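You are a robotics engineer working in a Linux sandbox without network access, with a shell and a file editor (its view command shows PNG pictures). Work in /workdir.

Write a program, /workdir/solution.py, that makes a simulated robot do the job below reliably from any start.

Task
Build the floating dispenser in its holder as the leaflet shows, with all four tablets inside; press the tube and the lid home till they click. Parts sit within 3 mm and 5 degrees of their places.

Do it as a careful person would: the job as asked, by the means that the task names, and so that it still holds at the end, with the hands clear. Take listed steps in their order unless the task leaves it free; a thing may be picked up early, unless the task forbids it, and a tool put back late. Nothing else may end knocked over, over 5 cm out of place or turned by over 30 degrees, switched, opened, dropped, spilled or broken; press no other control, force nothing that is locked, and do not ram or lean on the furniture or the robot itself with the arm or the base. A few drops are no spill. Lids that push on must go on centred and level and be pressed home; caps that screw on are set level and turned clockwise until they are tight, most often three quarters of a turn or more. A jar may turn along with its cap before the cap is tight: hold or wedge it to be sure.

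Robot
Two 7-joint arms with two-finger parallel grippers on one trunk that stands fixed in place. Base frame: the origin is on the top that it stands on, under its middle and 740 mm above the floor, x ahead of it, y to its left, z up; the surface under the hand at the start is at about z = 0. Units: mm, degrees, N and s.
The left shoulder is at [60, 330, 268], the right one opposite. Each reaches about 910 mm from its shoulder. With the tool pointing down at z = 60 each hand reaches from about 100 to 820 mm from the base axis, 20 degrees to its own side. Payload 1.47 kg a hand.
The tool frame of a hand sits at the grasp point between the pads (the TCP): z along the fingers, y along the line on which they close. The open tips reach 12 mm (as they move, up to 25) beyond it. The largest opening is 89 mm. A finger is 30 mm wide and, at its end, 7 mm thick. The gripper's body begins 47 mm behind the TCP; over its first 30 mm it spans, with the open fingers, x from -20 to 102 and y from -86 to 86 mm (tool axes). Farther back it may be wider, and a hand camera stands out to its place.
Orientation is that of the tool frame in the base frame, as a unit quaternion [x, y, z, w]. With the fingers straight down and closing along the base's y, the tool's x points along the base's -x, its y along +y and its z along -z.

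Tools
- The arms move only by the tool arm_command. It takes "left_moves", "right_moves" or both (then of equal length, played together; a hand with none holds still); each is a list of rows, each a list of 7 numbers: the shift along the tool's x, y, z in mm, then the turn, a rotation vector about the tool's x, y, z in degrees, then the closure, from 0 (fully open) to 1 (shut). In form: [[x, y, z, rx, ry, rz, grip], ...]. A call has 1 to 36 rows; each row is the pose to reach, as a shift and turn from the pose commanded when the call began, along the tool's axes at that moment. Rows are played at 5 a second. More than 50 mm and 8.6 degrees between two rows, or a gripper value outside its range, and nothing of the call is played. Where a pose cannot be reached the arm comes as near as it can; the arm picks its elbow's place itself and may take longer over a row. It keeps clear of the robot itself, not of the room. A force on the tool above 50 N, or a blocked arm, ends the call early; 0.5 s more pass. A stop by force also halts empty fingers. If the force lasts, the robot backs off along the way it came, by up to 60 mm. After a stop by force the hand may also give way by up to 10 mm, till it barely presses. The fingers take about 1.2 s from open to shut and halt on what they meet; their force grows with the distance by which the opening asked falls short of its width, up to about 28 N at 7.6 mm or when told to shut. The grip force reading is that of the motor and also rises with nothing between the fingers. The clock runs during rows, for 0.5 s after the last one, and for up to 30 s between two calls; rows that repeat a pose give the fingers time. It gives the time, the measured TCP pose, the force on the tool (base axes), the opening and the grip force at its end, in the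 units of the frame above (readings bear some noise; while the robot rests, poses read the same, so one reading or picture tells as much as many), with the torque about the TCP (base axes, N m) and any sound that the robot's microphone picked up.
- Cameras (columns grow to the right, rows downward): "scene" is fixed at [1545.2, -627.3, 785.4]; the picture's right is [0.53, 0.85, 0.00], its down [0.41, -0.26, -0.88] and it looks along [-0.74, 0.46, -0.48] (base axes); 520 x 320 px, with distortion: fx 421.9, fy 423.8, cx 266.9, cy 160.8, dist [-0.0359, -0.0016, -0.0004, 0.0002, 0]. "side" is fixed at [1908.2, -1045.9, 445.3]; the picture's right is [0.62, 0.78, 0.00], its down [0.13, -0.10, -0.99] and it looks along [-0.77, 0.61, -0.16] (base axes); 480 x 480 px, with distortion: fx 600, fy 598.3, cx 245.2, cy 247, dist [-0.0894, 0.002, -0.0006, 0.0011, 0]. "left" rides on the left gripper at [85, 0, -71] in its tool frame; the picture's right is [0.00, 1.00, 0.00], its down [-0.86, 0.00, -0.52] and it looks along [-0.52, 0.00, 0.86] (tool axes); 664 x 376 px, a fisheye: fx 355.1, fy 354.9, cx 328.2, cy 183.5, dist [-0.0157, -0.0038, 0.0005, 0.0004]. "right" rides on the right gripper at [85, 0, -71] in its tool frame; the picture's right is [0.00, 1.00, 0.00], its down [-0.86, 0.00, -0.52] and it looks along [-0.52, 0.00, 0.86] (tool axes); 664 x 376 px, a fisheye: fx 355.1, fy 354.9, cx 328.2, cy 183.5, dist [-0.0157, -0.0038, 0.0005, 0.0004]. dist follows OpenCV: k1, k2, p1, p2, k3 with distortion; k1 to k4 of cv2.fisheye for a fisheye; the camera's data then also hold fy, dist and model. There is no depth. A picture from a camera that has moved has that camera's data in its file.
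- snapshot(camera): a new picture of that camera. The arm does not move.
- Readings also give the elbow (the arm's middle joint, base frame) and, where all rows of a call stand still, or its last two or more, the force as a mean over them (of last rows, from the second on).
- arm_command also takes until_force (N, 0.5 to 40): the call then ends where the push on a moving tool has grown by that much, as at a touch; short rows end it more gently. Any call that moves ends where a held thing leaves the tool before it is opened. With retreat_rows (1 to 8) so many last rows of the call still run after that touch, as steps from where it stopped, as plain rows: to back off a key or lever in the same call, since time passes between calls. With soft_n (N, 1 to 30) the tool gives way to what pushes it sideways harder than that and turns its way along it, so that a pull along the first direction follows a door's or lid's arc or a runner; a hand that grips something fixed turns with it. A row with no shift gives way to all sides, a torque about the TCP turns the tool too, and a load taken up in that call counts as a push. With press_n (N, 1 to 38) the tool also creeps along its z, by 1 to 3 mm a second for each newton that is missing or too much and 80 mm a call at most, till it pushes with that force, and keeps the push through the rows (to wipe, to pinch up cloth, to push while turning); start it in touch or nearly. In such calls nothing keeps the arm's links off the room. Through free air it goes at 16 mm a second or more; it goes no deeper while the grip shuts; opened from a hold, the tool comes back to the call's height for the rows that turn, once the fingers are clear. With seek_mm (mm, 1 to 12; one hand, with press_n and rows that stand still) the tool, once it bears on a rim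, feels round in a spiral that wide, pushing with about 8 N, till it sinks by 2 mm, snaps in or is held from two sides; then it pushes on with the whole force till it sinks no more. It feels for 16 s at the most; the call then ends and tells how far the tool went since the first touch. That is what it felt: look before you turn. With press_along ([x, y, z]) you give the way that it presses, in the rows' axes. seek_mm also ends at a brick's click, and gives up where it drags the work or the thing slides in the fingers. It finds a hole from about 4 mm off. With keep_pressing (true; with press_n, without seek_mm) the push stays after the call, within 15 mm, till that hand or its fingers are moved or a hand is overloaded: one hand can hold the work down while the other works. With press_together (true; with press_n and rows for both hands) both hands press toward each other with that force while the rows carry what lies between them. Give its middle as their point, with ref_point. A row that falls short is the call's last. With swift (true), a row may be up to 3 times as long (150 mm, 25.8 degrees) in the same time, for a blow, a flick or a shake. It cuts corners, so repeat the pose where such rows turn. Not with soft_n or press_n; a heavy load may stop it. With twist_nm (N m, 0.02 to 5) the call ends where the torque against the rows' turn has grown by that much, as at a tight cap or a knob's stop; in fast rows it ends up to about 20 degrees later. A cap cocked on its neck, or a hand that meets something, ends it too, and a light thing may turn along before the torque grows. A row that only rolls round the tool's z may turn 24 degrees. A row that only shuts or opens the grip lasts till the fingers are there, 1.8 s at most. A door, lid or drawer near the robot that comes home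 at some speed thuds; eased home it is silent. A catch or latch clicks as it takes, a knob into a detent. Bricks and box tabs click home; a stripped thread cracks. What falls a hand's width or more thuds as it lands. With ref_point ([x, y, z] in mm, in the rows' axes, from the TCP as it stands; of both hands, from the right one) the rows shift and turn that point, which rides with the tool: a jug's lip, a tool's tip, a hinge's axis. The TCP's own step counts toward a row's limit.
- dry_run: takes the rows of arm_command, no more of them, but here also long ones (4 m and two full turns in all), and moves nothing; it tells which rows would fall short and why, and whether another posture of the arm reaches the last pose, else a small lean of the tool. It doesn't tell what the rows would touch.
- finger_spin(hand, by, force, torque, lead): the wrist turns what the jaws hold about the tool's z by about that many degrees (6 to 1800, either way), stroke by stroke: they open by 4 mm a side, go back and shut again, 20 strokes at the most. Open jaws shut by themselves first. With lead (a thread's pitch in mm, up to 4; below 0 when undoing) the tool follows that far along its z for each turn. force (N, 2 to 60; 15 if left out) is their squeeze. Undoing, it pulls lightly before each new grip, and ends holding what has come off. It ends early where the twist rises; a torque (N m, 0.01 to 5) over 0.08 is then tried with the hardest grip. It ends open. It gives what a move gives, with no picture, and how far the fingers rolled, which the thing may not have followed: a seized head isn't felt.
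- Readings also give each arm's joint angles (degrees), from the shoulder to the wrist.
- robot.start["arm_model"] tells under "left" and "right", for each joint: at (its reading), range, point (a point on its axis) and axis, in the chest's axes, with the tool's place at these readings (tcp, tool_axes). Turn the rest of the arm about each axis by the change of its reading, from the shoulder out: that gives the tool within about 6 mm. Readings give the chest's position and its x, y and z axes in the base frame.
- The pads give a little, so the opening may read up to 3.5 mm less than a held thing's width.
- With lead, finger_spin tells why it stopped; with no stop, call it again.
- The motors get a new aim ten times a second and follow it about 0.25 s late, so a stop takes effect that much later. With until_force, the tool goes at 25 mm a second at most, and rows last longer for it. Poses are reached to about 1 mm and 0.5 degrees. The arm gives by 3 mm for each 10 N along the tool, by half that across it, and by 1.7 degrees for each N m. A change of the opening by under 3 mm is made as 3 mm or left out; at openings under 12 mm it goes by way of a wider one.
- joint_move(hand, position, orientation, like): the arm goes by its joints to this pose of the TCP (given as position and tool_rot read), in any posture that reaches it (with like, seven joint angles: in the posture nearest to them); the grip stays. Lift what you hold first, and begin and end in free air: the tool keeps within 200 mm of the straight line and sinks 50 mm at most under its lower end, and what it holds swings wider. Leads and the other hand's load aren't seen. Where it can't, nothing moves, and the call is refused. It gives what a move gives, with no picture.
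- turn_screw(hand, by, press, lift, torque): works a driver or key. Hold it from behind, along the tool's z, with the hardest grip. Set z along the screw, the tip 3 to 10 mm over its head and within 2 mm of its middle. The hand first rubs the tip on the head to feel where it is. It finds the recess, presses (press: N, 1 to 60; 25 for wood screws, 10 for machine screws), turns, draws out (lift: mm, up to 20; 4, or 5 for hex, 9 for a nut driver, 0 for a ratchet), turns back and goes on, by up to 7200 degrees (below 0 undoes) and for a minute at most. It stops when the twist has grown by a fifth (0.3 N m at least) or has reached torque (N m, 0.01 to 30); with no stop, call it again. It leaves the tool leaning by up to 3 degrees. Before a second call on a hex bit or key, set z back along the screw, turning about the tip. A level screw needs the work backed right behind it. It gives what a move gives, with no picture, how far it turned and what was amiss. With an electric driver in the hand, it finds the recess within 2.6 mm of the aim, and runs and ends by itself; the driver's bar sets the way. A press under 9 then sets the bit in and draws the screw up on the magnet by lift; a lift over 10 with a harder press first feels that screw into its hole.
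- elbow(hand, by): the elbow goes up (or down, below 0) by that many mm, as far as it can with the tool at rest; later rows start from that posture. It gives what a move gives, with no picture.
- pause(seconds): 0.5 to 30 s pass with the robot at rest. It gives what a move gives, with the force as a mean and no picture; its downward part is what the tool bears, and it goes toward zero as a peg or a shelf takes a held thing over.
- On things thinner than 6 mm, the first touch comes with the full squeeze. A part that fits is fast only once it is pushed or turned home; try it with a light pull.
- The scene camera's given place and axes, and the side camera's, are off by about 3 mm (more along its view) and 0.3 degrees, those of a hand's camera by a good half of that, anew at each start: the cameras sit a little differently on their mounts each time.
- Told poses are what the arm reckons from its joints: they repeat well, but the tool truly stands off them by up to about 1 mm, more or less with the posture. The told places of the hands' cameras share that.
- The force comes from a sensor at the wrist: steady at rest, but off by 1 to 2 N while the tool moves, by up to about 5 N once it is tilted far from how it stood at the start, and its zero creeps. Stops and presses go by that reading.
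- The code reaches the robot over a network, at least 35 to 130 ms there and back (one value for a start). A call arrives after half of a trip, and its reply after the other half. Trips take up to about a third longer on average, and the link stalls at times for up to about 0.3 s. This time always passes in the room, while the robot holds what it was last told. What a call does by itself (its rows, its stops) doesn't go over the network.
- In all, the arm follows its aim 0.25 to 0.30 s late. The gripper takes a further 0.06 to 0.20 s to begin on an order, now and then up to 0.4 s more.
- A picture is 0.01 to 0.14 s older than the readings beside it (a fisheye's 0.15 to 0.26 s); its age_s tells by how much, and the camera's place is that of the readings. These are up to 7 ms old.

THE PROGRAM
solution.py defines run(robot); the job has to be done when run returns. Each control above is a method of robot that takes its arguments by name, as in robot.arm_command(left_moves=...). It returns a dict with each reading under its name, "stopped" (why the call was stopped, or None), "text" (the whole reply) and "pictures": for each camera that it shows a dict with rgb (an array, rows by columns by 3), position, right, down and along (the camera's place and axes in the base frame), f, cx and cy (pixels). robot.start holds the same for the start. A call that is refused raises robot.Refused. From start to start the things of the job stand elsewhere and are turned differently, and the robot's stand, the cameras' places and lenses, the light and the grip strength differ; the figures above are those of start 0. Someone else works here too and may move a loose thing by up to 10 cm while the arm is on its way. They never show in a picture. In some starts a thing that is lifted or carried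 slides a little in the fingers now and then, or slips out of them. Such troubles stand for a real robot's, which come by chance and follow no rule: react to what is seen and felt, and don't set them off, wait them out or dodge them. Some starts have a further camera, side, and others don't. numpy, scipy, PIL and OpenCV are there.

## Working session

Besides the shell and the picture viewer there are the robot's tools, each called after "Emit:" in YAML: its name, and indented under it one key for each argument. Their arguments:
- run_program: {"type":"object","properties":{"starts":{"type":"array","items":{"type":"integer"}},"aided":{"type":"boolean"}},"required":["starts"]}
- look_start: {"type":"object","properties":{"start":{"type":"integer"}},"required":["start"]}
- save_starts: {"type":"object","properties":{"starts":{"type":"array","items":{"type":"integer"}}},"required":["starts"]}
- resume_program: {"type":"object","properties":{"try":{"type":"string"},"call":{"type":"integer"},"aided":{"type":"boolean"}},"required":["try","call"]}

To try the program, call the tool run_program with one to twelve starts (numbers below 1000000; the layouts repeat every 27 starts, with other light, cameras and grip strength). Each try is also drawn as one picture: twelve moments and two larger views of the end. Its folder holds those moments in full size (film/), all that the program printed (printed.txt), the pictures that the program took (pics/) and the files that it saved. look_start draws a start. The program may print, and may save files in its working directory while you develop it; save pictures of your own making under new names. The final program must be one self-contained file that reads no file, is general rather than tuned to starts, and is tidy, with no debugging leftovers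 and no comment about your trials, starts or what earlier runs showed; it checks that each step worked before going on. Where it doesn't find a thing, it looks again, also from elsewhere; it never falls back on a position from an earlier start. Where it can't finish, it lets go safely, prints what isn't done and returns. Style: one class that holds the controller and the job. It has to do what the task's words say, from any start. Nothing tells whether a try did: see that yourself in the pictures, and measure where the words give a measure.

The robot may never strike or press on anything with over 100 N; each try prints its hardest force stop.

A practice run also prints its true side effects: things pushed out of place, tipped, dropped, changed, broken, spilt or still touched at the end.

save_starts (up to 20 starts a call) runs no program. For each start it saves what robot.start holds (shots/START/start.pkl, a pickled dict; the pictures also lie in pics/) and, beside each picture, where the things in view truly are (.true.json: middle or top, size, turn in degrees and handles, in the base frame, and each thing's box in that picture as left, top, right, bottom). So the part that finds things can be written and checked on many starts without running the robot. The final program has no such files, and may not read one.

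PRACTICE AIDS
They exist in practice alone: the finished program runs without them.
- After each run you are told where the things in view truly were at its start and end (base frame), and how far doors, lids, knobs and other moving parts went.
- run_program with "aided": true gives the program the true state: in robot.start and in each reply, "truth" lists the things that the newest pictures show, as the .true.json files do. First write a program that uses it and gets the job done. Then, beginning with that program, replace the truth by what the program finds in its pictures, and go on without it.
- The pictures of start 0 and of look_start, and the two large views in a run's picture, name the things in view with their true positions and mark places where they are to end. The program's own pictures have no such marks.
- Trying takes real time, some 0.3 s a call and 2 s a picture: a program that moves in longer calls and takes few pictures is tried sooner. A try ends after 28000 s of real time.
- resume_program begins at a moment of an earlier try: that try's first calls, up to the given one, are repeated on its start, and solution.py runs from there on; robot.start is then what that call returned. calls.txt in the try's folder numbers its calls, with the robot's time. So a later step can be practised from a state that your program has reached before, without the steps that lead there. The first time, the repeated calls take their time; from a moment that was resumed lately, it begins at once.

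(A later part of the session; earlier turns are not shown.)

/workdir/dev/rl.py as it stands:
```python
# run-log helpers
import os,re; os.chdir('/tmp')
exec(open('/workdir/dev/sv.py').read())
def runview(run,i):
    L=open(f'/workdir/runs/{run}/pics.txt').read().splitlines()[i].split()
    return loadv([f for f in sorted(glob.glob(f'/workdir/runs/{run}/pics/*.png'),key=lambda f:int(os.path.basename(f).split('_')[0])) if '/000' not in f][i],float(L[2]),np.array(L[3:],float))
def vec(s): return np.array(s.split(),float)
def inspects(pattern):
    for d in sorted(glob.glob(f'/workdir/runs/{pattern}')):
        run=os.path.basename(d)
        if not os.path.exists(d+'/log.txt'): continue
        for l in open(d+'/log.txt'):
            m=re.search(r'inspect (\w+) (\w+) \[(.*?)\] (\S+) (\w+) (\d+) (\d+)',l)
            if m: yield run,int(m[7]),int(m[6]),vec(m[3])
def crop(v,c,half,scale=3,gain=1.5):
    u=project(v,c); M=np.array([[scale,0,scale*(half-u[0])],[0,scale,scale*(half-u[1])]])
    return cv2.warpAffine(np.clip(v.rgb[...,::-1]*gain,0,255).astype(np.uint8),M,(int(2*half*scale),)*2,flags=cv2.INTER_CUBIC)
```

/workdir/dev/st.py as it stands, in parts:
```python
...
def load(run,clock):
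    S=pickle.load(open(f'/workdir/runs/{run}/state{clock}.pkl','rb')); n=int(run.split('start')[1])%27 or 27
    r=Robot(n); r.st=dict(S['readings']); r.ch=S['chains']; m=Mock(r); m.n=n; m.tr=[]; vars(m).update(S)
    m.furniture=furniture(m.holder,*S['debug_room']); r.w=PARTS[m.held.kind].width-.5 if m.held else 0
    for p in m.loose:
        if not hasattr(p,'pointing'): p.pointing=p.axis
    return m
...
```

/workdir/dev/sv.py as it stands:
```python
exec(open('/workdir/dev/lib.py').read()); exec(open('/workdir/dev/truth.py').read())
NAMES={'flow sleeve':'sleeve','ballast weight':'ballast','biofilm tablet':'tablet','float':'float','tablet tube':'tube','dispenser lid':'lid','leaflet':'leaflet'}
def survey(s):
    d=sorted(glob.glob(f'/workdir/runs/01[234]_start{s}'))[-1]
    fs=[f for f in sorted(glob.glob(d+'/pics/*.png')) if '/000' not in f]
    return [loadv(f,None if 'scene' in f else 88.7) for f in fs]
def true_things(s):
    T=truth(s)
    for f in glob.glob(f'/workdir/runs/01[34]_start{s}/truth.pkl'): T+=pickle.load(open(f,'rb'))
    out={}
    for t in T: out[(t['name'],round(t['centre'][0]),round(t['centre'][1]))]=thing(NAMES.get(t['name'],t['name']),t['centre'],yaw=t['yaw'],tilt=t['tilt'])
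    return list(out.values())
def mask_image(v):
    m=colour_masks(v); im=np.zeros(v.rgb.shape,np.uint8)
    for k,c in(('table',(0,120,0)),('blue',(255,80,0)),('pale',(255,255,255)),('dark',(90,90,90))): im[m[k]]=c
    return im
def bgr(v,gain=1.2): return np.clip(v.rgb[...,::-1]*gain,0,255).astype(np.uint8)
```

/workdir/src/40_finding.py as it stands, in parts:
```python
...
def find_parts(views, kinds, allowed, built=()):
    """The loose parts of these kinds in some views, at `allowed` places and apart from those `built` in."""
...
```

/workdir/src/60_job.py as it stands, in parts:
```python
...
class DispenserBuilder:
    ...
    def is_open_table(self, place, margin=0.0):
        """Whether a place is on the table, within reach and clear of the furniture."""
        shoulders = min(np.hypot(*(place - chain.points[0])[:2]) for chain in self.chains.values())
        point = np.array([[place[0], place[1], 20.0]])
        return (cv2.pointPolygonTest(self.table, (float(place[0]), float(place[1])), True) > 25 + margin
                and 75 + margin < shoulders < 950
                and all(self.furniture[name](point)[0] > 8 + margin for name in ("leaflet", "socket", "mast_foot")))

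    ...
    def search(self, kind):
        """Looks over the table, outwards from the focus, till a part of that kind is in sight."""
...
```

```bash
cd /workdir; sed -n 520,1011p src/60_job.py
```

```text
    def direct_grasp(self, part, without=()):
        """The best way to take an upright part from straight above, or None."""
        attitudes = [attitude(yaw) for yaw in range(0, 360, 10) if slant(part.axis) < 20]
        hands = [hand for hand in HANDS if hand in self.calibrated]
        return next(self.grasps(part, PARTS[part.kind].grip, hands, attitudes, without), None)

    def shifting_grasps(self, part, goal, without=()):
        """The ways to take a part so that it can be left with its axis slanting by `goal`."""
        yaws = [yaw for yaw in heading(part.axis) + np.arange(0, 360, 10 if self.slack else 20)
                if abs(level(yaw + 90) @ part.axis) < 0.12]
        tilts, step = {}, (10 if is_lying(part) else 14) // (2 if self.slack else 1)
        for rot in (attitude(yaw, tilt) for yaw in yaws for tilt in range(-70, 71, step)):
            tilts[rot.tobytes()] = (rot, yaw_and_tilt(rot)[1], righting_tilt(in_tool(part, part.centre, rot), goal))
        return self.grasps(
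            part, shifting_grip(part), HANDS, [rot for rot, _, last in tilts.values() if abs(last) < 88], without,
            lambda rot: sum((tilt / 35) ** 2 for tilt in tilts[rot.tobytes()][1:]))

    def free_spots(self, place, radius, without):
        """Places with room for a part and the fingers round it, the nearest and roomiest first."""
        cells = np.array([[*cell, 10.0] for cell in GROUND[::5, ::5].reshape(-1, 2)])
        gap = np.min([distance(cells) for distance in self.obstacles(HANDS[0], without)], axis=0) - radius
        reach = np.array([np.linalg.norm((cells - chain.points[0])[:, :2], axis=1) for chain in self.chains.values()])
        cost = (np.linalg.norm(cells - place, axis=1) + 4 * np.maximum(70 - gap, 0)
                + 3 * np.maximum(abs(reach - 450) - 130, 0).min(0) + 4 * np.maximum(240 - cells[:, 0], 0)
                + 4 * np.maximum(200 - np.linalg.norm(cells[:, :2] - self.holder[:2], axis=1), 0)
                + sum(300 * (np.linalg.norm((cells - pos)[:, :2], axis=1) < 110) for _, pos, _ in self.barred))
        spots = []
        for index in np.argsort(cost):
            if gap[index] > 30 and self.is_open_table(cells[index], radius + 40) and all(
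                    np.linalg.norm(cells[index] - spot) > 70 for spot in spots):
                spots.append(cells[index])
                yield cells[index]

    def resting_place(self, hand, held, goal, part):
        """Where a hand can leave a part that it holds, or will hold, as `held`, the axis slanting by
        `goal`, for the work to go on from there: (the part's middle, the tool's yaw), or None."""
        shape, tilt, lying = PARTS[held.kind], righting_tilt(held, goal), 45 < goal < 135
        radius = max(shape.radius, shape.height / 2 * lying)
        opening = min(shape.width + FINGER_ROOM, FULL_OPENING)
        for spot in islice(self.free_spots(part.centre, radius, [part]), 14):
            options = []
            for yaw in range(0, 360, 20):
                rot = attitude(yaw, tilt)
                axis = rot @ held.axis
                left = thing(held.kind, resting(held.kind, spot, heading(axis) if lying else None).centre, axis)
                pos = left.centre - rot @ held.centre
                ends = [pos + UP * LIFT, hover_position(left, pos, rot)]
                line = [(place, rot) for end in ends for place in np.linspace(end, pos, 4)]
                gap = self.hand_gaps(hand, line, opening, without=[part]).min()
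                if gap > 4:
                    cost = self.effort(hand, ends[0], rot) + max(0.0, 25 - gap) / 4
                    options.append((cost, hand, pos, rot, ends, left, yaw))
            for *_, left, yaw in islice(self.workable(options, now=held is self.held), 5 if lying else 1):
                if goal > 135 or (next(self.shifting_grasps(left, 0.0, [part]), None) if lying
                                  else self.direct_grasp(left, [part])):
                    return left.centre, yaw
        return None

    def rearrangement(self, part):
        """How a part that can't be built in as it rests gets nearer to that:
        (hand, orientation to take it with, slant to leave it at), or None."""
        lying = lying_slant(part.kind)
        for goal in (0.0, lying) if is_lying(part) else (0.0,) if slant(part.axis) < 45 else (lying, 180.0):
            for _, hand, rot in islice(self.shifting_grasps(part, goal), 8):
                held = in_tool(part, self.grasp_place(part, rot, shifting_grip(part)), rot)
                if self.resting_place(hand, held, goal, part):
                    return hand, rot, goal
        return None

    def seat(self, hand, kind):
        """A part as it is to sit in the dispenser, by a hand's own measure of its axis."""
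        shape = PARTS[kind]
        below = sum(part.kind == kind for part in self.built) * shape.height
        return thing(kind, [*self.sockets.get(hand, self.holder[:2]), shape.seat + below + shape.height / 2])

    def mouth(self):
        """The height over which the next part has to be brought in."""
        return max([SOCKET_TOP, *map(top_of, self.built)])

    def holding_pose(self, centre, yaw, goal=0.0):
        """The tool's pose that brings the held part to a place, its axis slanting by `goal`."""
        rot = attitude(yaw, righting_tilt(self.held, goal))
        return centre - rot @ self.held.centre, rot

    def insertion_yaw(self, hand):
        """The best yaw of the tool for building the held part in."""
        shape, seat, options = PARTS[self.held.kind], self.seat(hand, self.held.kind), []
        for yaw in range(0, 360, 15):
            pos, rot = self.holding_pose(seat.centre, yaw)
            above = pos + UP * (self.mouth() + 30 - foot_of(seat))
            pos[2] = max(pos[2], self.mouth() + tip_reach(shape.width) - 15) if seat.kind in DROPPED_IN else pos[2]
            gap = self.hand_gaps(hand, [(above, rot), (pos, rot)], shape.width + 16,
                                 without=["plate", "socket", *self.built]).min()
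            if gap > 8:
                options.append((self.effort(hand, above, rot) + max(0.0, 30 - gap) / 10, hand, pos, rot, [above], yaw))
        for *_, yaw in self.workable(options):
            return yaw
        raise Cramped("the holder is out of this hand's reach")

    # ---- handling ------------------------------------------------------------------------------
    def approach(self, hand, part, rot, lowest):
        """Brings the open hand over a part."""
        self.focus, self.opening[hand] = part.centre.copy(), min(PARTS[part.kind].width + FINGER_ROOM, FULL_OPENING)
        self.travel(hand, hover_position(part, self.grasp_place(part, rot, lowest), rot), rot)

    def take(self, hand, part, rot, lowest, kind):
        """Looks at a part on the table from above it, takes it and lifts it."""
        self.approach(hand, part, rot, lowest)
        centre, axis = part.centre.copy(), part.axis.copy()
        seen = self.locate(hand, part)
        if (seen is None or np.linalg.norm(seen.centre - centre) > 14 or seen.axis @ axis < 0.97
                or not any(seen is each for each in self.candidates(kind))):
            raise Setback(f"the {kind} is not where or as it was seen")
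        if is_lying(seen):
            rot = turn([0, 0, wrap(heading(seen.axis) - heading(axis))]) @ rot
        target = thing(kind, [*seen.centre[:2], rest_height(kind, is_lying(seen))], seen.axis)
        self.lift(hand, seen, target, rot, lowest)

    def lift(self, hand, seen, target, rot, lowest):
        """Closes the fingers on a part that was `seen` and is taken for `target`, and lifts it."""
        kind, shape, pos = target.kind, PARTS[target.kind], self.grasp_place(target, rot, lowest)
        above = hover_position(seen, pos, rot)
        self.straight(hand, above, rot)
        if self.feel(hand, pos, 6.0) and np.linalg.norm(self.pose(hand)[0] - pos) > 2.5:
            self.barred.append((hand, pos, rot))
            self.straight(hand, above)
            raise Setback(f"the fingers met something on the way to the {kind}")
        self.set_fingers(hand, 0.0)
        width = self.width(hand)
        self.debug("grip", kind, width, self.readings[hand + "_grasp_force"], self.pose(hand)[0] - pos, "tilt", float(yaw_and_tilt(rot)[1]))
        if abs(width - shape.width + 0.7) > 3.2 or (kind == "ballast" and width > WIDEST_BALLAST):
            if kind == "ballast" and abs(width - PARTS["tablet"].width) < 1.6:
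                seen.tints = [1.0] * 99   # by its width it is a tablet, whatever later views make of its tint
            self.set_fingers(hand, shape.width + FINGER_ROOM)
            self.straight(hand, above)
            raise Setback(f"the fingers closed to {width:.1f} mm, which is no {kind}")
        self.forget(seen)
        self.held = in_tool(target, *self.pose(hand))
        self.held.centre[1], self.held.axis = 0.0, unit(self.held.axis * [1, 0, 1])
        self.straight(hand, above, step=25)
        self.measure_held(hand)

    def release(self, hand, room):
        width, self.held = PARTS[self.held.kind].width, None
        self.set_fingers(hand, width + room)

    def put_down(self, hand, goal):
        """Leaves the held part on a free spot, its axis slanting by `goal`."""
        place = self.resting_place(hand, self.held, goal, in_base(self.held, *self.pose(hand)))
        if place is None:
            raise Cramped(f"there is no room to put the {self.held.kind} down")
        pos, rot = self.holding_pose(*place, goal)
        self.travel(hand, pos + UP * LIFT, rot)
        self.measure_held(hand)
        pos, rot = self.holding_pose(*place, goal)
        if np.linalg.norm(turn_between(self.pose(hand)[1], rot)) > 25:
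            raise Setback(f"the {self.held.kind} has swung in the fingers")
        self.straight(hand, pos + UP * (LIFT - 10), rot)
        touched = self.feel(hand, pos - 12 * UP, 4.0)
        self.debug("put", self.held.kind, touched, self.pose(hand)[0] - pos, goal)
        if not touched or self.pose(hand)[0][2] > pos[2] + 10:
            self.barred.append((hand, pos, rot))
            raise Setback(f"the {self.held.kind} did not come down on the table")
        part = in_base(self.held, *self.pose(hand))
        self.release(hand, FINGER_ROOM)
        self.focus = part.centre
        self.loose.append(thing(LOOKS_LIKE.get(part.kind, part.kind), place[0], part.axis,
                                match=1.0, pointing=part.axis, tints=[float(part.kind == "tablet")] * 3))
        self.straight(hand, hover_position(part, *self.pose(hand)), step=20)

    def fetch(self, kind):
        """Takes a part of a kind upright into a hand, after standing it up or shifting it if need be."""
        for _ in range(5):
            self.search(kind)
            parts = self.candidates(kind)
            options = [(*grasp, part) for part in parts for grasp in [self.direct_grasp(part)] if grasp]
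            if options:
                _, hand, rot, part = min(options, key=lambda each: each[0] + 5 * (each[3].match < 0.68))
                if hand in self.sockets:
                    self.take(hand, part, rot, PARTS[kind].grip, kind)
                    return hand
                self.find_axis(hand)
                continue
            part = self.study(min(parts, key=lambda each: np.linalg.norm(each.centre[:2] - self.holder[:2])))
            if part is None or self.direct_grasp(part):
                continue
            if not self.shift(part) and not any(self.shift(other) for other in self.blockers(part)):
                if self.slack == MOST_SLACK:
                    self.forget(part)
                raise Cramped(f"the {kind} can't be taken where it is")
        raise Setback(f"the {kind} did not come to hand")

    def blockers(self, part):
        """The loose parts without which another one could be taken."""
        return (other for other in self.loose if other is not part and np.linalg.norm(other.centre - part.centre) < 140
                and next(self.shifting_grasps(part, 0.0, [part, other]), None))

    def tip_over(self, disc):
        """Pushes a disc that stands on its edge over with the shut fingers; tells whether there was a way."""
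        shape, options = PARTS[disc.kind], []
        for way in (disc.axis, -disc.axis):
            fallen = resting(disc.kind, disc.centre + way * (shape.radius + shape.height / 2))
            room = clearances([part_balls(fallen)], self.obstacles(HANDS[0], [disc])).min()
            for rot in (attitude(heading(way) + yaw, tilt) for yaw in range(0, 360, 90) for tilt in (0, -25, 25)):
                begin = pushing_position(disc, way, rot)
                end, above = begin + PUSH_STROKE * way, hover_position(disc, begin, rot)
                line = [(place, rot) for start in (above, end) for place in np.linspace(start, begin, 4)]
                for hand in HANDS:
                    gap = self.hand_gaps(hand, line, 0.0, without=[disc]).min()
                    if gap > 4 and room > -5:
                        cost = self.effort(hand, above, rot) + max(0.0, 20 - min(gap, room)) / 4 + 20 * (1 + rot[2, 2])
                        options.append((cost, hand, begin, rot, [above, end], fallen))
        for _, hand, begin, rot, (above, end), fallen in self.workable(options):
            self.opening[hand] = 0.0
            self.travel(hand, above, rot)
            if not self.feel(hand, begin, 6.0):
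                self.feel(hand, end, 6.0)
            self.debug("tipped", hand, yaw_and_tilt(rot), self.pose(hand)[0] - end, fallen.centre, self.readings["stopped"] is not None)
            self.straight(hand, self.pose(hand)[0] + above - begin, step=20)
            disc.centre, disc.axis, disc.tints = fallen.centre, fallen.axis, []
            self.study(disc)
            return True
        return False

    def shift(self, part):
        """Leaves a loose part on a free spot, upright or nearer to that; tells whether there was a way."""
        if is_on_edge(part) and self.tip_over(part):
            return True
        plan = self.rearrangement(part)
        if plan:
            hand, rot, goal = plan
            is_ballast = len(self.built) <= BUILD_ORDER.index("ballast") and any(
                part is each for each in self.candidates("ballast"))
            self.take(hand, part, rot, shifting_grip(part), "ballast" if is_ballast else part.kind)
            self.put_down(hand, goal)
        return plan is not None

    def retrieve(self, kind):
        """Takes a part that has fallen onto the holder or the dispenser to a free spot."""
        part = self.search_holder(kind)
        if part is None:
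            return
        offset = part.centre - self.seat(self.active, kind).centre
        if np.linalg.norm(offset[:2]) < 10 if kind in DROPPED_IN else np.linalg.norm(offset) < 4:
            return self.count_in(self.active)
        self.forget(*(each for each in self.loose if np.linalg.norm(each.centre - part.centre) < 30))
        plan = self.rearrangement(part)
        if plan is None:
            raise Cramped(f"the fallen {kind} can't be taken where it is")
        hand, rot, goal = plan
        self.approach(hand, part, rot, shifting_grip(part))
        seen = fit_freely([*part.views, self.look(hand)], part, 0.3)
        self.debug("refit", seen.centre, seen.axis, seen.support, self.pics)
        self.lift(hand, seen, seen, rot, shifting_grip(part))
        self.put_down(hand, goal)

    def clear_way(self, kind):
        """Shifts those parts that the next one, once it is in, would leave the hands no room to take."""
        for later in BUILD_ORDER[len(self.built) + 1:]:
            self.search(later)
            near = [part for part in self.candidates(later) if np.linalg.norm(part.centre[:2] - self.holder[:2]) < 220]
            self.built.append(self.seat(HANDS[0], kind))
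            cramped = [part for part in near if not self.direct_grasp(part, [part])]
            self.built.pop()
            for part in cramped:
                if self.shift(part):
                    break

    def study(self, part):
        """Takes a good look at a part; gives it as now known, or None if it is not there."""
        self.focus = part.centre.copy()
        across = [yaw for yaw in range(0, 360, 15) if abs(level(yaw) @ part.axis) < 0.8]
        for hand, pos, rot in self.viewpoints(part.centre, 250, (0, 15, 30, -20), 22, yaws=across):
            self.opening[hand] = FULL_OPENING
            self.travel(hand, pos, rot)
            return self.locate(hand, part)
        self.forget(part)
        return None

    def insert(self, hand):
        """Lowers the held part onto its seat, or as far as the fingers go with a part that is dropped in."""
        kind, yaw = self.held.kind, self.insertion_yaw(hand)
        shape, seat = PARTS[kind], self.seat(hand, kind)
        over = seat.centre + UP * (self.mouth() - foot_of(seat))
        self.travel(hand, *self.holding_pose(over + 30 * UP, yaw))
        for _ in range(3):
            if not self.measure_held(hand) or abs(righting_tilt(self.held)) > 12:
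                raise Setback(f"the {kind} sits badly in the fingers")
            pos, rot = self.holding_pose(over + 8 * UP, yaw)
            self.straight(hand, pos, rot, step=15)
            self.settle(hand, pos, rot)
            pos = self.holding_pose(seat.centre, yaw)[0]
            if kind in DROPPED_IN:
                pos[2] = self.mouth() + tip_reach(shape.width)
            self.feel(hand, pos - 6 * UP, 3.0 if kind in DROPPED_IN else 5.0)
            self.debug("down", kind, self.pose(hand)[0] - pos, self.readings[hand + "_wrist_force"], self.readings["stopped"] is not None)
            if self.pose(hand)[0][2] > pos[2] + 4:
                self.play(hand, [self.pose(hand)] * 3, press_n=8, seek_mm=3)
                self.debug("seek", kind, self.pose(hand)[0] - pos, self.readings[hand + "_wrist_force"], self.readings["stopped"], self.readings["text"].splitlines()[-2][:200])
                self.ease_off(hand)
            if self.pose(hand)[0][2] < pos[2] + 4:
                return
            self.straight(hand, [*self.pose(hand)[0][:2], self.holding_pose(over, yaw)[0][2] + 20], step=15)
        raise Setback(f"the {kind} does not go in")

    def ease_off(self, hand):
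        """Takes the load off the hand before it lets go or draws back."""
        self.play(hand, [self.pose(hand)] * 5, press_n=2)
        self.debug("eased", self.pose(hand)[0], self.readings[hand + "_wrist_force"], self.clicked)

    def press(self, hand, kind):
        """Presses straight down, harder each time, till a click is heard, and eases off."""
        for force in PRESS_FORCES[kind]:
            if not self.clicked:
                self.play(hand, [self.pose(hand)] * 5, press_n=force)
                self.debug("press", force, self.pose(hand)[0], self.readings[hand + "_wrist_force"], self.clicked)
        self.ease_off(hand)

    def press_from_above(self, hand, part):
        """Presses a part home with the finger tips."""
        pos = part.centre + UP * (PARTS[part.kind].height / 2 + tip_reach(PRESSING_OPENING))
        attitudes = [attitude(yaw) for yaw in range(0, 360, 15)]
        for _, _, rot in islice(self.grasps(part, PARTS[part.kind].height, [hand], attitudes, self.built), 1):
            self.opening[hand] = PRESSING_OPENING
            self.travel(hand, pos + 40 * UP, rot)
            self.settle(hand, pos + 20 * UP, rot)
            if self.feel(hand, pos - 5 * UP, 5.0):
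                self.press(hand, part.kind)
            self.straight(hand, pos + 50 * UP, step=20)

    def tip_over_ballast(self, hand):
        """If the camera shows the ballast on its edge, tips it over with one finger inside the sleeve.
        Tells whether it tried."""
        view = self.look(hand)
        sleeve = fit_from_above(view, self.built[0])
        disc = fit_on_edge(view, sleeve)
        self.debug("edge", sleeve.centre, disc.centre, heading(disc.axis), disc.support, self.pics)
        if disc.support <= 0.4:
            return False
        side = disc.axis * np.copysign(1.0, (sleeve.centre - disc.centre) @ disc.axis)
        pos = sleeve.centre * [1, 1, 0] + side * (TIPPING_START + TIPPING_OPENING / 2)
        pos[2] = disc.centre[2] + 8 + tip_reach(TIPPING_OPENING)
        options = [(self.effort(hand, pos, rot), hand, pos, rot, [pos + 70 * UP])
                   for rot in (attitude(heading(side) + each) for each in (-90, 90))
                   if self.hand_gaps(hand, [(pos, rot)], TIPPING_OPENING, without=self.built).min() > 3]
        for _, _, _, rot, _ in self.workable(options):
            self.opening[hand] = TIPPING_OPENING
            self.travel(hand, pos + 70 * UP, rot)
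            self.settle(hand, pos + 38 * UP - 5 * side, rot)
            for aim in (pos + 14 * UP - 5 * side, pos + 14 * UP, pos, pos - TIPPING_STROKE * side):
                self.feel(hand, aim, 6.0)
                self.debug("tip", self.pose(hand)[0] - aim, self.readings[hand + "_wrist_force"], self.readings["stopped"] is not None)
                if np.linalg.norm(self.pose(hand)[0] - aim) > 5:
                    break
            self.straight(hand, [*(pos - TIPPING_STROKE / 2 * side)[:2], self.pose(hand)[0][2] + 10], step=10)
            self.straight(hand, self.pose(hand)[0] + 60 * UP, step=20)
            return True
        return False

    def build_in(self, hand):
        """Puts the held part into the dispenser and presses it home if it is one that clicks."""
        kind = self.held.kind
        self.insert(hand)
        if kind in PRESS_FORCES:
            self.press(hand, kind)
        if kind in DROPPED_IN:
            self.straight(hand, self.pose(hand)[0] + 1.2 * UP)
        self.count_in(hand)
        self.release(hand, 8.0 if kind in DROPPED_IN else 16.0)
        self.straight(hand, [*self.pose(hand)[0][:2], self.mouth() + 55], step=20)

    def count_in(self, hand):
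        """Takes the next part to be in the dispenser, until that hand has checked it."""
        self.built.append(self.seat(hand, BUILD_ORDER[len(self.built)]))
        self.sockets, self.unchecked = {}, hand

    def check(self, hand):
        """Makes sure that the newest part is in its place and has clicked if it should."""
        part = self.built[-1]
        view = self.inspect(hand)
        for _ in range(3):
            if not view and part.kind == "ballast" and self.tip_over_ballast(hand):
                view = self.inspect(hand)
        if not view:
            self.unchecked, self.focus = None, self.built.pop().centre * [1, 1, 0]
            raise Setback(f"the {part.kind} is not seen in its place")
        for _ in range(2):
            if part.kind in PRESS_FORCES and not self.clicked:
                self.press_from_above(hand, part)
                self.sockets = {}
        if part.kind in PRESS_FORCES and not self.clicked:
            self.faults.append(f"the {part.kind} did not click")
        if part.kind == "tablet" and "tablet" not in BUILD_ORDER[len(self.built):] and not lies_flat(view, part):
            self.faults.append("the tablets do not all lie flat")
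        self.note(f"the {part.kind} is in")
        self.unchecked, self.clicked, self.setbacks, self.slack = None, False, 0, 0.0

    def back_off(self, hand):
        """Draws a hand up into free air; each setback in a row tries it in another direction."""
        pos, rot = self.pose(hand)
        shoulder = min((chain.points[0] for chain in self.chains.values()), key=lambda each: np.linalg.norm(each - pos))
        way = UP + (-rot[:, 2], 0.0, level(heading(pos - shoulder)))[(self.setbacks - 1) % 3]
        floor = LOOSE_TOP
        if np.linalg.norm(pos[:2] - self.holder[:2]) < 120:
            way, floor = UP - rot[:, 2], self.mouth()
        balls = np.vstack([hand_balls(self.width(hand))[0]] + ([part_balls(self.held)] if self.held else []))
        rise = floor + 20 - placed_balls(balls, pos, rot)[:, 2].min()
        self.straight(hand, pos + way / way[2] * max(rise, 0.0), step=20)

    def recover(self):
        """Gets the active hand empty and into free air after a setback."""
        hand = self.active
        if hand is None:
            return
        if self.held and self.width(hand) < PARTS[self.held.kind].width - 6:
            kind, self.focus, self.held = self.held.kind, self.pose(hand)[0] * [1, 1, 0], None
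            if np.linalg.norm(self.focus[:2] - self.holder[:2]) < 90 and kind == BUILD_ORDER[len(self.built)]:
                self.count_in(hand)
        if self.held is None:
            self.opening[hand] = max(self.width(hand), self.opening[hand], 30.0)
        self.back_off(hand)
        if self.setbacks % 3 == 2:
            self.park(hand)
        if self.held:
            self.sockets = {}
            self.put_down(hand, self.resting_slant(hand))

    def resting_slant(self, hand):
        """The slant of the held part's axis at which it is easiest to put down, upright if that can be."""
        part = in_base(self.held, *self.pose(hand))
        goals = [goal for goal in (0.0, lying_slant(part.kind), 180.0) if abs(righting_tilt(self.held, goal)) < 88]
        return next((goal for goal in goals if self.resting_place(hand, self.held, goal, part)), 0.0)

    def let_go(self):
        """Leaves the hands empty and out of the way; a part that can't be taken elsewhere is lowered where it is."""
        for attempt in range(6):
            self.setbacks = attempt + 1
            try:
                if self.held and attempt >= 3:
                    self.feel(self.active, self.pose(self.active)[0] * [1, 1, 0], 4.0)
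                    self.release(self.active, FINGER_ROOM)
                self.recover()
                if self.active:
                    self.park(self.active)
                return
            except self.mishaps as setback:
                self.note(f"setback: {setback}")

    # ---- the whole job -------------------------------------------------------------------------
    def advance(self):
        """Builds the next part in."""
        if self.setbacks:
            self.recover()
        for hand in HANDS:
            if hand not in self.calibrated and not self.built:
                self.calibrate(hand)
        if not self.unchecked:
            near_holder = np.linalg.norm(self.focus[:2] - self.holder[:2]) < 125
            self.retrieving = self.setbacks > 0 and near_holder and not self.clicked and not self.retrieving
            if self.retrieving:
                self.retrieve(BUILD_ORDER[len(self.built)])
                self.retrieving = False
        if not self.unchecked:
            kind = BUILD_ORDER[len(self.built)]
            if kind in ("tube", "float") and self.setbacks < 3:
                self.clear_way(kind)
            self.build_in(self.fetch(kind))
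        self.check(self.unchecked)

    def run(self):
        """Builds the dispenser, going on after each setback, and tells what is not done."""
        try:
            self.survey()
            while self.unchecked or len(self.built) < len(BUILD_ORDER):
                try:
                    self.advance()
                except self.mishaps as setback:
                    self.note(f"setback: {setback}")
                    self.setbacks += 1
                    self.slack = min(self.slack + 10 * isinstance(setback, Cramped), MOST_SLACK)
                    if self.setbacks > MOST_SETBACKS:
                        raise
        except self.mishaps as setback:
            print(f"Stopped: {setback}.")
        undone = [f"the {kind} is not in" for kind in BUILD_ORDER[len(self.built) - bool(self.unchecked):]]
        undone += self.faults
        self.let_go()
        print("Not done: " + "; ".join(undone) + "." if undone else "Done: the dispenser is built.")


def run(robot):
    DispenserBuilder(robot).run()
```

```bash
cd /workdir; cat dev/pv.py; sed -n 8,40p runs/062_start193/pics.txt | cut -c1-200; sed -n 160,175p runs/062_start193/pics.txt | cut -c1-200
```

```text
# pv.py run idx idx ... : tiles raw pictures
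exec(open('/workdir/dev/rl.py').read())
ims=[]; run=None
for a in sys.argv[1:]:
    if not a.isdigit(): run=a; continue
    im=bgr(runview(run,int(a)),1.3); cv2.putText(im,f'{run[4:]} #{a}',(5,20),0,.6,(0,255,255),2); ims.append(im)
tile(ims,2 if len(ims)<=6 else 3,size=None if len(ims)<=6 else (470,266))
7 right 88.8 0.0 0.0 0.0 0.0 0.0 0.0
8 right 88.8 0.0 0.0 0.0 0.0 0.0 0.0
9 right 88.8 0.0 0.0 0.0 0.0 0.0 0.0
10 right 88.8 -1.0312081172394358 1.7541709552762819 2.4503199660171404 0.02914730699350569 0.02024579732252205 0.0016476406154424092
11 right 76.0 -1.0312081172394358 1.7541709552762819 2.4503199660171404 0.02914730699350569 0.02024579732252205 0.0016476406154424092
12 right 88.8 -1.0312081172394358 1.7541709552762819 2.4503199660171404 0.02914730699350569 0.02024579732252205 0.0016476406154424092
13 right 88.8 -1.0312081172394358 1.7541709552762819 2.4503199660171404 0.02914730699350569 0.02024579732252205 0.0016476406154424092
14 right 88.8 -1.0312081172394358 1.7541709552762819 2.4503199660171404 0.02914730699350569 0.02024579732252205 0.0016476406154424092
15 left 88.8 -0.14643990230124224 -0.784844751351449 1.4029197915631328 -0.1370416399568502 0.012647921027541472 0.05507899874918811
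16 left 88.8 -0.14643990230124224 -0.784844751351449 1.4029197915631328 -0.1370416399568502 0.012647921027541472 0.05507899874918811
17 left 88.8 -0.14643990230124224 -0.784844751351449 1.4029197915631328 -0.1370416399568502 0.012647921027541472 0.05507899874918811
18 left 88.8 -0.14643990230124224 -0.784844751351449 1.4029197915631328 -0.1370416399568502 0.012647921027541472 0.05507899874918811
19 left 88.8 -0.14643990230124224 -0.784844751351449 1.4029197915631328 -0.1370416399568502 0.012647921027541472 0.05507899874918811
20 left 88.8 -0.14643990230124224 -0.784844751351449 1.4029197915631328 -0.1370416399568502 0.012647921027541472 0.05507899874918811
21 left 88.8 -0.14643990230124224 -0.784844751351449 1.4029197915631328 -0.1370416399568502 0.012647921027541472 0.05507899874918811
22 left 88.8 -0.14643990230124224 -0.784844751351449 1.4029197915631328 -0.1370416399568502 0.012647921027541472 0.05507899874918811
23 left 88.8 -0.14643990230124224 -0.784844751351449 1.4029197915631328 -0.1370416399568502 0.012647921027541472 0.05507899874918811
24 left 88.8 -0.14643990230124224 -0.784844751351449 1.4029197915631328 -0.1370416399568502 0.012647921027541472 0.05507899874918811
25 left 88.8 -0.14643990230124224 -0.784844751351449 1.4029197915631328 -0.1370416399568502 0.012647921027541472 0.05507899874918811
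26 right 88.8 -1.0312081172394358 1.7541709552762819 2.4503199660171404 0.02914730699350569 0.02024579732252205 0.0016476406154424092
27 right 88.8 -1.0312081172394358 1.7541709552762819 2.4503199660171404 0.02914730699350569 0.02024579732252205 0.0016476406154424092
28 right 88.8 -1.0312081172394358 1.7541709552762819 2.4503199660171404 0.02914730699350569 0.02024579732252205 0.0016476406154424092
29 right 88.8 -1.0312081172394358 1.7541709552762819 2.4503199660171404 0.02914730699350569 0.02024579732252205 0.0016476406154424092
30 right 88.8 -1.0312081172394358 1.7541709552762819 2.4503199660171404 0.02914730699350569 0.02024579732252205 0.0016476406154424092
31 right 88.8 -1.0312081172394358 1.7541709552762819 2.4503199660171404 0.02914730699350569 0.02024579732252205 0.0016476406154424092
32 right 88.8 -1.0312081172394358 1.7541709552762819 2.4503199660171404 0.02914730699350569 0.02024579732252205 0.0016476406154424092
33 right 88.8 -1.0312081172394358 1.7541709552762819 2.4503199660171404 0.02914730699350569 0.02024579732252205 0.0016476406154424092
34 right 88.8 -1.0312081172394358 1.7541709552762819 2.4503199660171404 0.02914730699350569 0.02024579732252205 0.0016476406154424092
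35 right 88.8 -1.0312081172394358 1.7541709552762819 2.4503199660171404 0.02914730699350569 0.02024579732252205 0.0016476406154424092
36 right 88.8 -1.0312081172394358 1.7541709552762819 2.4503199660171404 0.02914730699350569 0.02024579732252205 0.0016476406154424092
37 right 88.8 -1.0312081172394358 1.7541709552762819 2.4503199660171404 0.02914730699350569 0.02024579732252205 0.0016476406154424092
38 right 88.8 -1.0312081172394358 1.7541709552762819 2.4503199660171404 0.02914730699350569 0.02024579732252205 0.0016476406154424092
39 right 88.8 -1.0312081172394358 1.7541709552762819 2.4503199660171404 0.02914730699350569 0.02024579732252205 0.0016476406154424092
159 right 88.8 -1.0312081172394358 1.7541709552762819 2.4503199660171404 0.02914730699350569 0.02024579732252205 0.0016476406154424092
160 right 88.8 -1.0312081172394358 1.7541709552762819 2.4503199660171404 0.02914730699350569 0.02024579732252205 0.0016476406154424092
161 right 88.8 -1.0312081172394358 1.7541709552762819 2.4503199660171404 0.02914730699350569 0.02024579732252205 0.0016476406154424092
162 right 88.8 -1.0312081172394358 1.7541709552762819 2.4503199660171404 0.02914730699350569 0.02024579732252205 0.0016476406154424092
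163 right 88.8 -1.0312081172394358 1.7541709552762819 2.4503199660171404 0.02914730699350569 0.02024579732252205 0.0016476406154424092
164 left 88.8 -0.14643990230124224 -0.784844751351449 1.4029197915631328 -0.1370416399568502 0.012647921027541472 0.05507899874918811
165 left 88.8 -0.14643990230124224 -0.784844751351449 1.4029197915631328 -0.1370416399568502 0.012647921027541472 0.05507899874918811
166 left 88.8 -0.14643990230124224 -0.784844751351449 1.4029197915631328 -0.1370416399568502 0.012647921027541472 0.05507899874918811
167 left 88.8 -0.14643990230124224 -0.784844751351449 1.4029197915631328 -0.1370416399568502 0.012647921027541472 0.05507899874918811
168 left 88.8 -0.14643990230124224 -0.784844751351449 1.4029197915631328 -0.1370416399568502 0.012647921027541472 0.05507899874918811
169 left 88.8 -0.14643990230124224 -0.784844751351449 1.4029197915631328 -0.1370416399568502 0.012647921027541472 0.05507899874918811
170 left 88.8 -0.14643990230124224 -0.784844751351449 1.4029197915631328 -0.1370416399568502 0.012647921027541472 0.05507899874918811
171 right 76.0 -1.0312081172394358 1.7541709552762819 2.4503199660171404 0.02914730699350569 0.02024579732252205 0.0016476406154424092
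172 right 52.0 -1.0312081172394358 1.7541709552762819 2.4503199660171404 0.02914730699350569 0.02024579732252205 0.0016476406154424092
173 right 52.0 -1.0312081172394358 1.7541709552762819 2.4503199660171404 0.02914730699350569 0.02024579732252205 0.0016476406154424092
174 right 88.8 -1.0312081172394358 1.7541709552762819 2.4503199660171404 0.02914730699350569 0.02024579732252205 0.0016476406154424092
```

```bash
cd /workdir; python dev/pv.py 062_start193 12 13 14 15 16 17 18 19 165 166 167 168; cat dev/rl.py; cat dev/st.py
```

```text
# run-log helpers
import os,re; os.chdir('/tmp')
exec(open('/workdir/dev/sv.py').read())
def runview(run,i):
    L=open(f'/workdir/runs/{run}/pics.txt').read().splitlines()[i].split()
    return loadv([f for f in sorted(glob.glob(f'/workdir/runs/{run}/pics/*.png'),key=lambda f:int(os.path.basename(f).split('_')[0])) if '/000' not in f][i],float(L[2]),np.array(L[3:],float))
def vec(s): return np.array(s.split(),float)
def inspects(pattern):
    for d in sorted(glob.glob(f'/workdir/runs/{pattern}')):
        run=os.path.basename(d)
        if not os.path.exists(d+'/log.txt'): continue
        for l in open(d+'/log.txt'):
            m=re.search(r'inspect (\w+) (\w+) \[(.*?)\] (\S+) (\w+) (\d+) (\d+)',l)
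            if m: yield run,int(m[7]),int(m[6]),vec(m[3])
def crop(v,c,half,scale=3,gain=1.5):
    u=project(v,c); M=np.array([[scale,0,scale*(half-u[0])],[0,scale,scale*(half-u[1])]])
    return cv2.warpAffine(np.clip(v.rgb[...,::-1]*gain,0,255).astype(np.uint8),M,(int(2*half*scale),)*2,flags=cv2.INTER_CUBIC)
# loads a dumped state into the mock
__name__='x'; exec(open('/workdir/dev/mock.py').read())
np.set_printoptions(precision=1,suppress=True,linewidth=200)
def load(run,clock):
    S=pickle.load(open(f'/workdir/runs/{run}/state{clock}.pkl','rb')); n=int(run.split('start')[1])%27 or 27
    r=Robot(n); r.st=dict(S['readings']); r.ch=S['chains']; m=Mock(r); m.n=n; m.tr=[]; vars(m).update(S)
    m.furniture=furniture(m.holder,*S['debug_room']); r.w=PARTS[m.held.kind].width-.5 if m.held else 0
    for p in m.loose:
        if not hasattr(p,'pointing'): p.pointing=p.axis
    return m
def names(m,hand): return list(m.furniture)+[p.kind for p in m.loose+m.built]+['pedestal','other','floor']
def show(m):
    h=m.active; print('active',h,'held',m.held and m.held.kind,'slack',m.slack,'setbacks',m.setbacks)
    for h in HANDS:
        g=m.hand_gaps(h,[m.pose(h)],m.width(h),m.held if h==m.active else None,floor=LOOSE_TOP)[:,0]; a=m.arm_gaps(h,[m.angles(h)])[:,0]
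        print(h,m.pose(h)[0],polar(m.chains[h],h,*m.pose(h)),m.angles(h),'hand',names(m,h)[g.argmin()],g.min().round(),'arm',(list(m.furniture)+[p.kind for p in m.built]+['floor','other'])[a.argmin()],a.min().round())
def why(m,hand,pos,rot):
    chain,angles=m.chains[hand],m.angles(hand); b,e=polar(chain,hand,*m.pose(hand)),polar(chain,hand,pos,rot); b[3]=angles[6]+180+wrap(b[3]-angles[6]-180); out=[]
    for corners in ways_between(b,e):
        legs=[l for l in (sweep(chain,hand,*p) for p in zip(corners,corners[1:])) if l]
        g=m.hand_gaps(hand,sum(legs,[m.pose(hand)]),max(m.width(hand),m.opening[hand]),m.held,floor=LOOSE_TOP)
        if not is_clear(g,20): out.append('H:'+names(m,hand)[(g.min(1)-np.minimum(g[:,[0,-1]].min(1)-2,20)).argmin()]); continue
        P=[angles]
        for i,l in enumerate(legs):
            more=m.postures_along(hand,m.with_elbow_up(hand,P[-1]),l)
            if more is None: out.append(f'K{i}'); break
            P+=more
        else:
            g=m.arm_gaps(hand,P); out.append('ok' if is_clear(g,8) and g[:,-1].min()>5 and P[-1][5]>0 else f'A{g.min(1).argmin()}' if P[-1][5]>0 else 'wrist')
    print(b,e,*out)
```

View /workdir/dev/a.png

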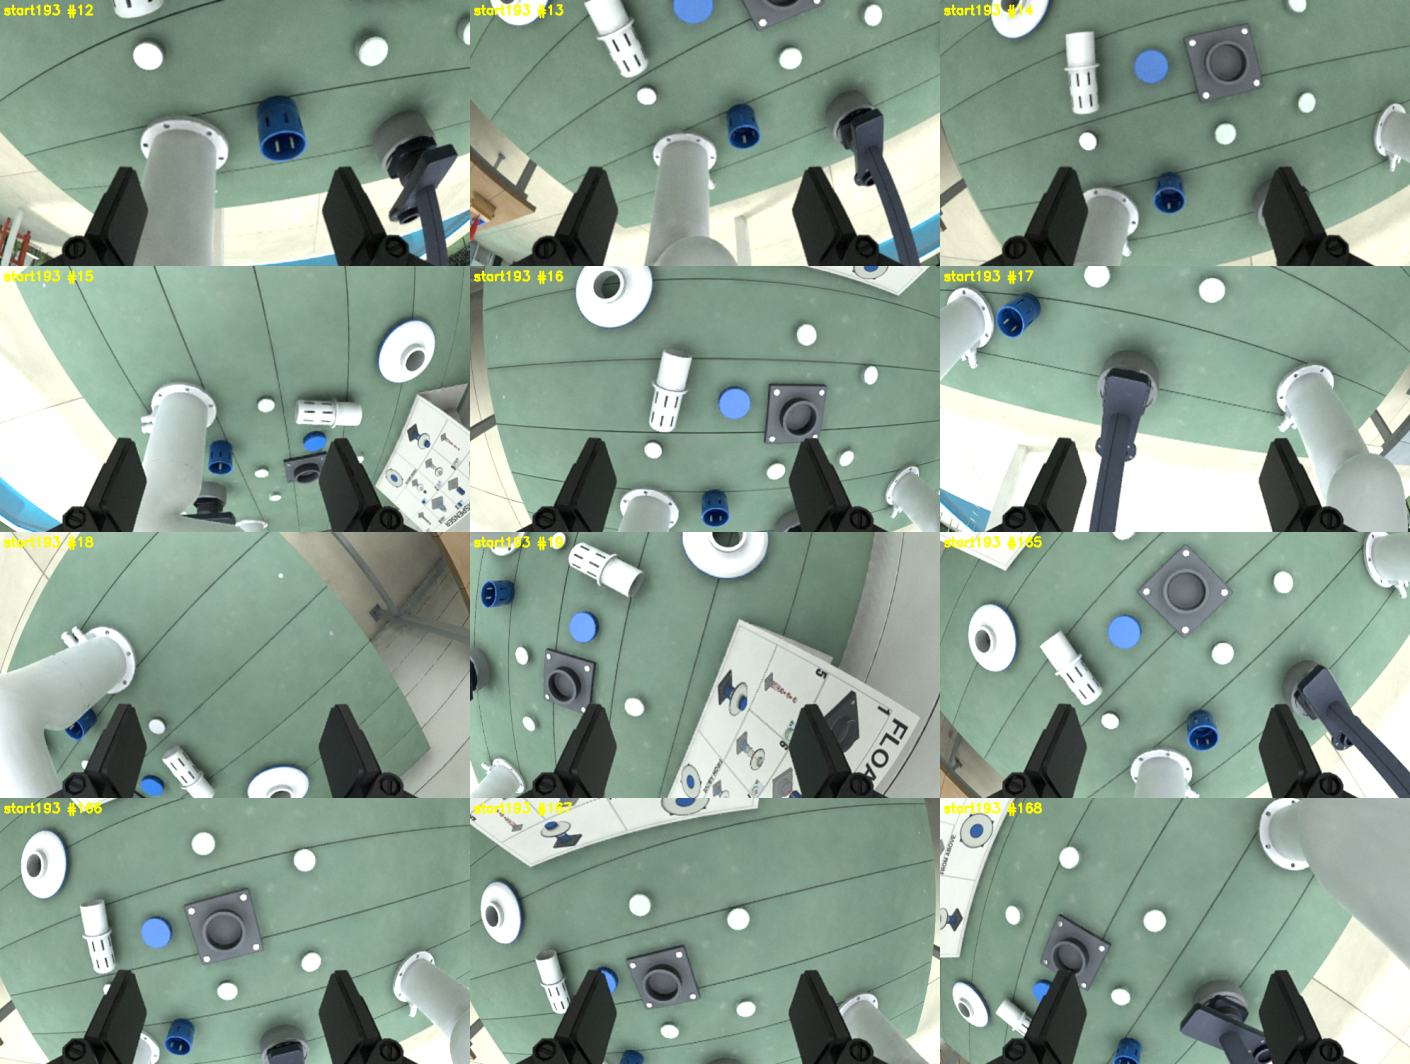

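```bash
cd /workdir; ls runs/062_start193/*.pkl; cat > /tmp/t1.py <<'E'
exec(open('/workdir/dev/st.py').read())
exec(open('/workdir/dev/rl.py').read())
import glob
st=sorted(int(re.search(r'state(\d+)',f)[1]) for f in glob.glob('/workdir/runs/062_start193/state*.pkl'))
m=load('062_start193',st[0])
print(st, m.table[:,0].tolist())
for p in ([94,192,29],[100,192,29]):
    print(p, m.is_open_table(np.array(p,float)), cv2.pointPolygonTest(m.table,(float(p[0]),float(p[1])),True))
for i in (12,13,14,15,16,17,19,165,166):
    v=runview('062_start193',i)
    print(i,[(p.kind,p.centre,round(float(p.match),2)) for p in find_parts([v],['sleeve','lid'],lambda p:True)])
    print('   ',[(p.kind,p.centre,round(float(p.match),2)) for p in find_parts([v],['sleeve','lid'],m.is_open_table)])
E
python /tmp/t1.py
```

```text
runs/062_start193/state1037.pkl
runs/062_start193/state1382.pkl
runs/062_start193/state1392.pkl
runs/062_start193/state202.pkl
runs/062_start193/state219.pkl
runs/062_start193/state337.pkl
runs/062_start193/state352.pkl
runs/062_start193/state493.pkl
runs/062_start193/state508.pkl
runs/062_start193/state646.pkl
runs/062_start193/state668.pkl
runs/062_start193/state810.pkl
runs/062_start193/state825.pkl
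runs/062_start193/state84.pkl
runs/062_start193/state973.pkl
runs/062_start193/state986.pkl
[84, 202, 219, 337, 352, 493, 508, 646, 668, 810, 825, 973, 986, 1037, 1382, 1392] [[770.0, 680.0], [755.0, 695.0], [745.0, 700.0], [575.0, 705.0], [165.0, 710.0], [-90.0, 705.0], [-100.0, 695.0], [-100.0, -515.0], [-35.0, -590.0], [-25.0, -600.0], [345.0, -605.0], [505.0, -605.0], [755.0, -600.0], [765.0, -590.0], [770.0, -445.0]]
[94, 192, 29] True 194.0
[100, 192, 29] True 200.0
12 []
    []
13 [('lid', array([303.69, 164.01,   8.5 ]), 0.87)]
    [('lid', array([303.69, 164.01,   8.5 ]), 0.87)]
14 [('lid', array([303.8 , 163.61,   8.5 ]), 0.88)]
    [('lid', array([303.8 , 163.61,   8.5 ]), 0.88)]
15 [('lid', array([302.86, 163.28,   8.5 ]), 0.76)]
    [('lid', array([302.86, 163.28,   8.5 ]), 0.76)]
16 [('lid', array([303.36, 164.38,   8.5 ]), 0.83)]
    [('lid', array([303.36, 164.38,   8.5 ]), 0.83)]
17 []
    []
19 [('lid', array([302.43, 164.11,   8.5 ]), 0.77)]
    [('lid', array([302.43, 164.11,   8.5 ]), 0.77)]
165 [('lid', array([304.49, 164.48,   8.5 ]), 0.88)]
    [('lid', array([304.49, 164.48,   8.5 ]), 0.88)]
166 [('lid', array([303.89, 164.68,   8.5 ]), 0.78)]
    [('lid', array([303.89, 164.68,   8.5 ]), 0.78)]
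```

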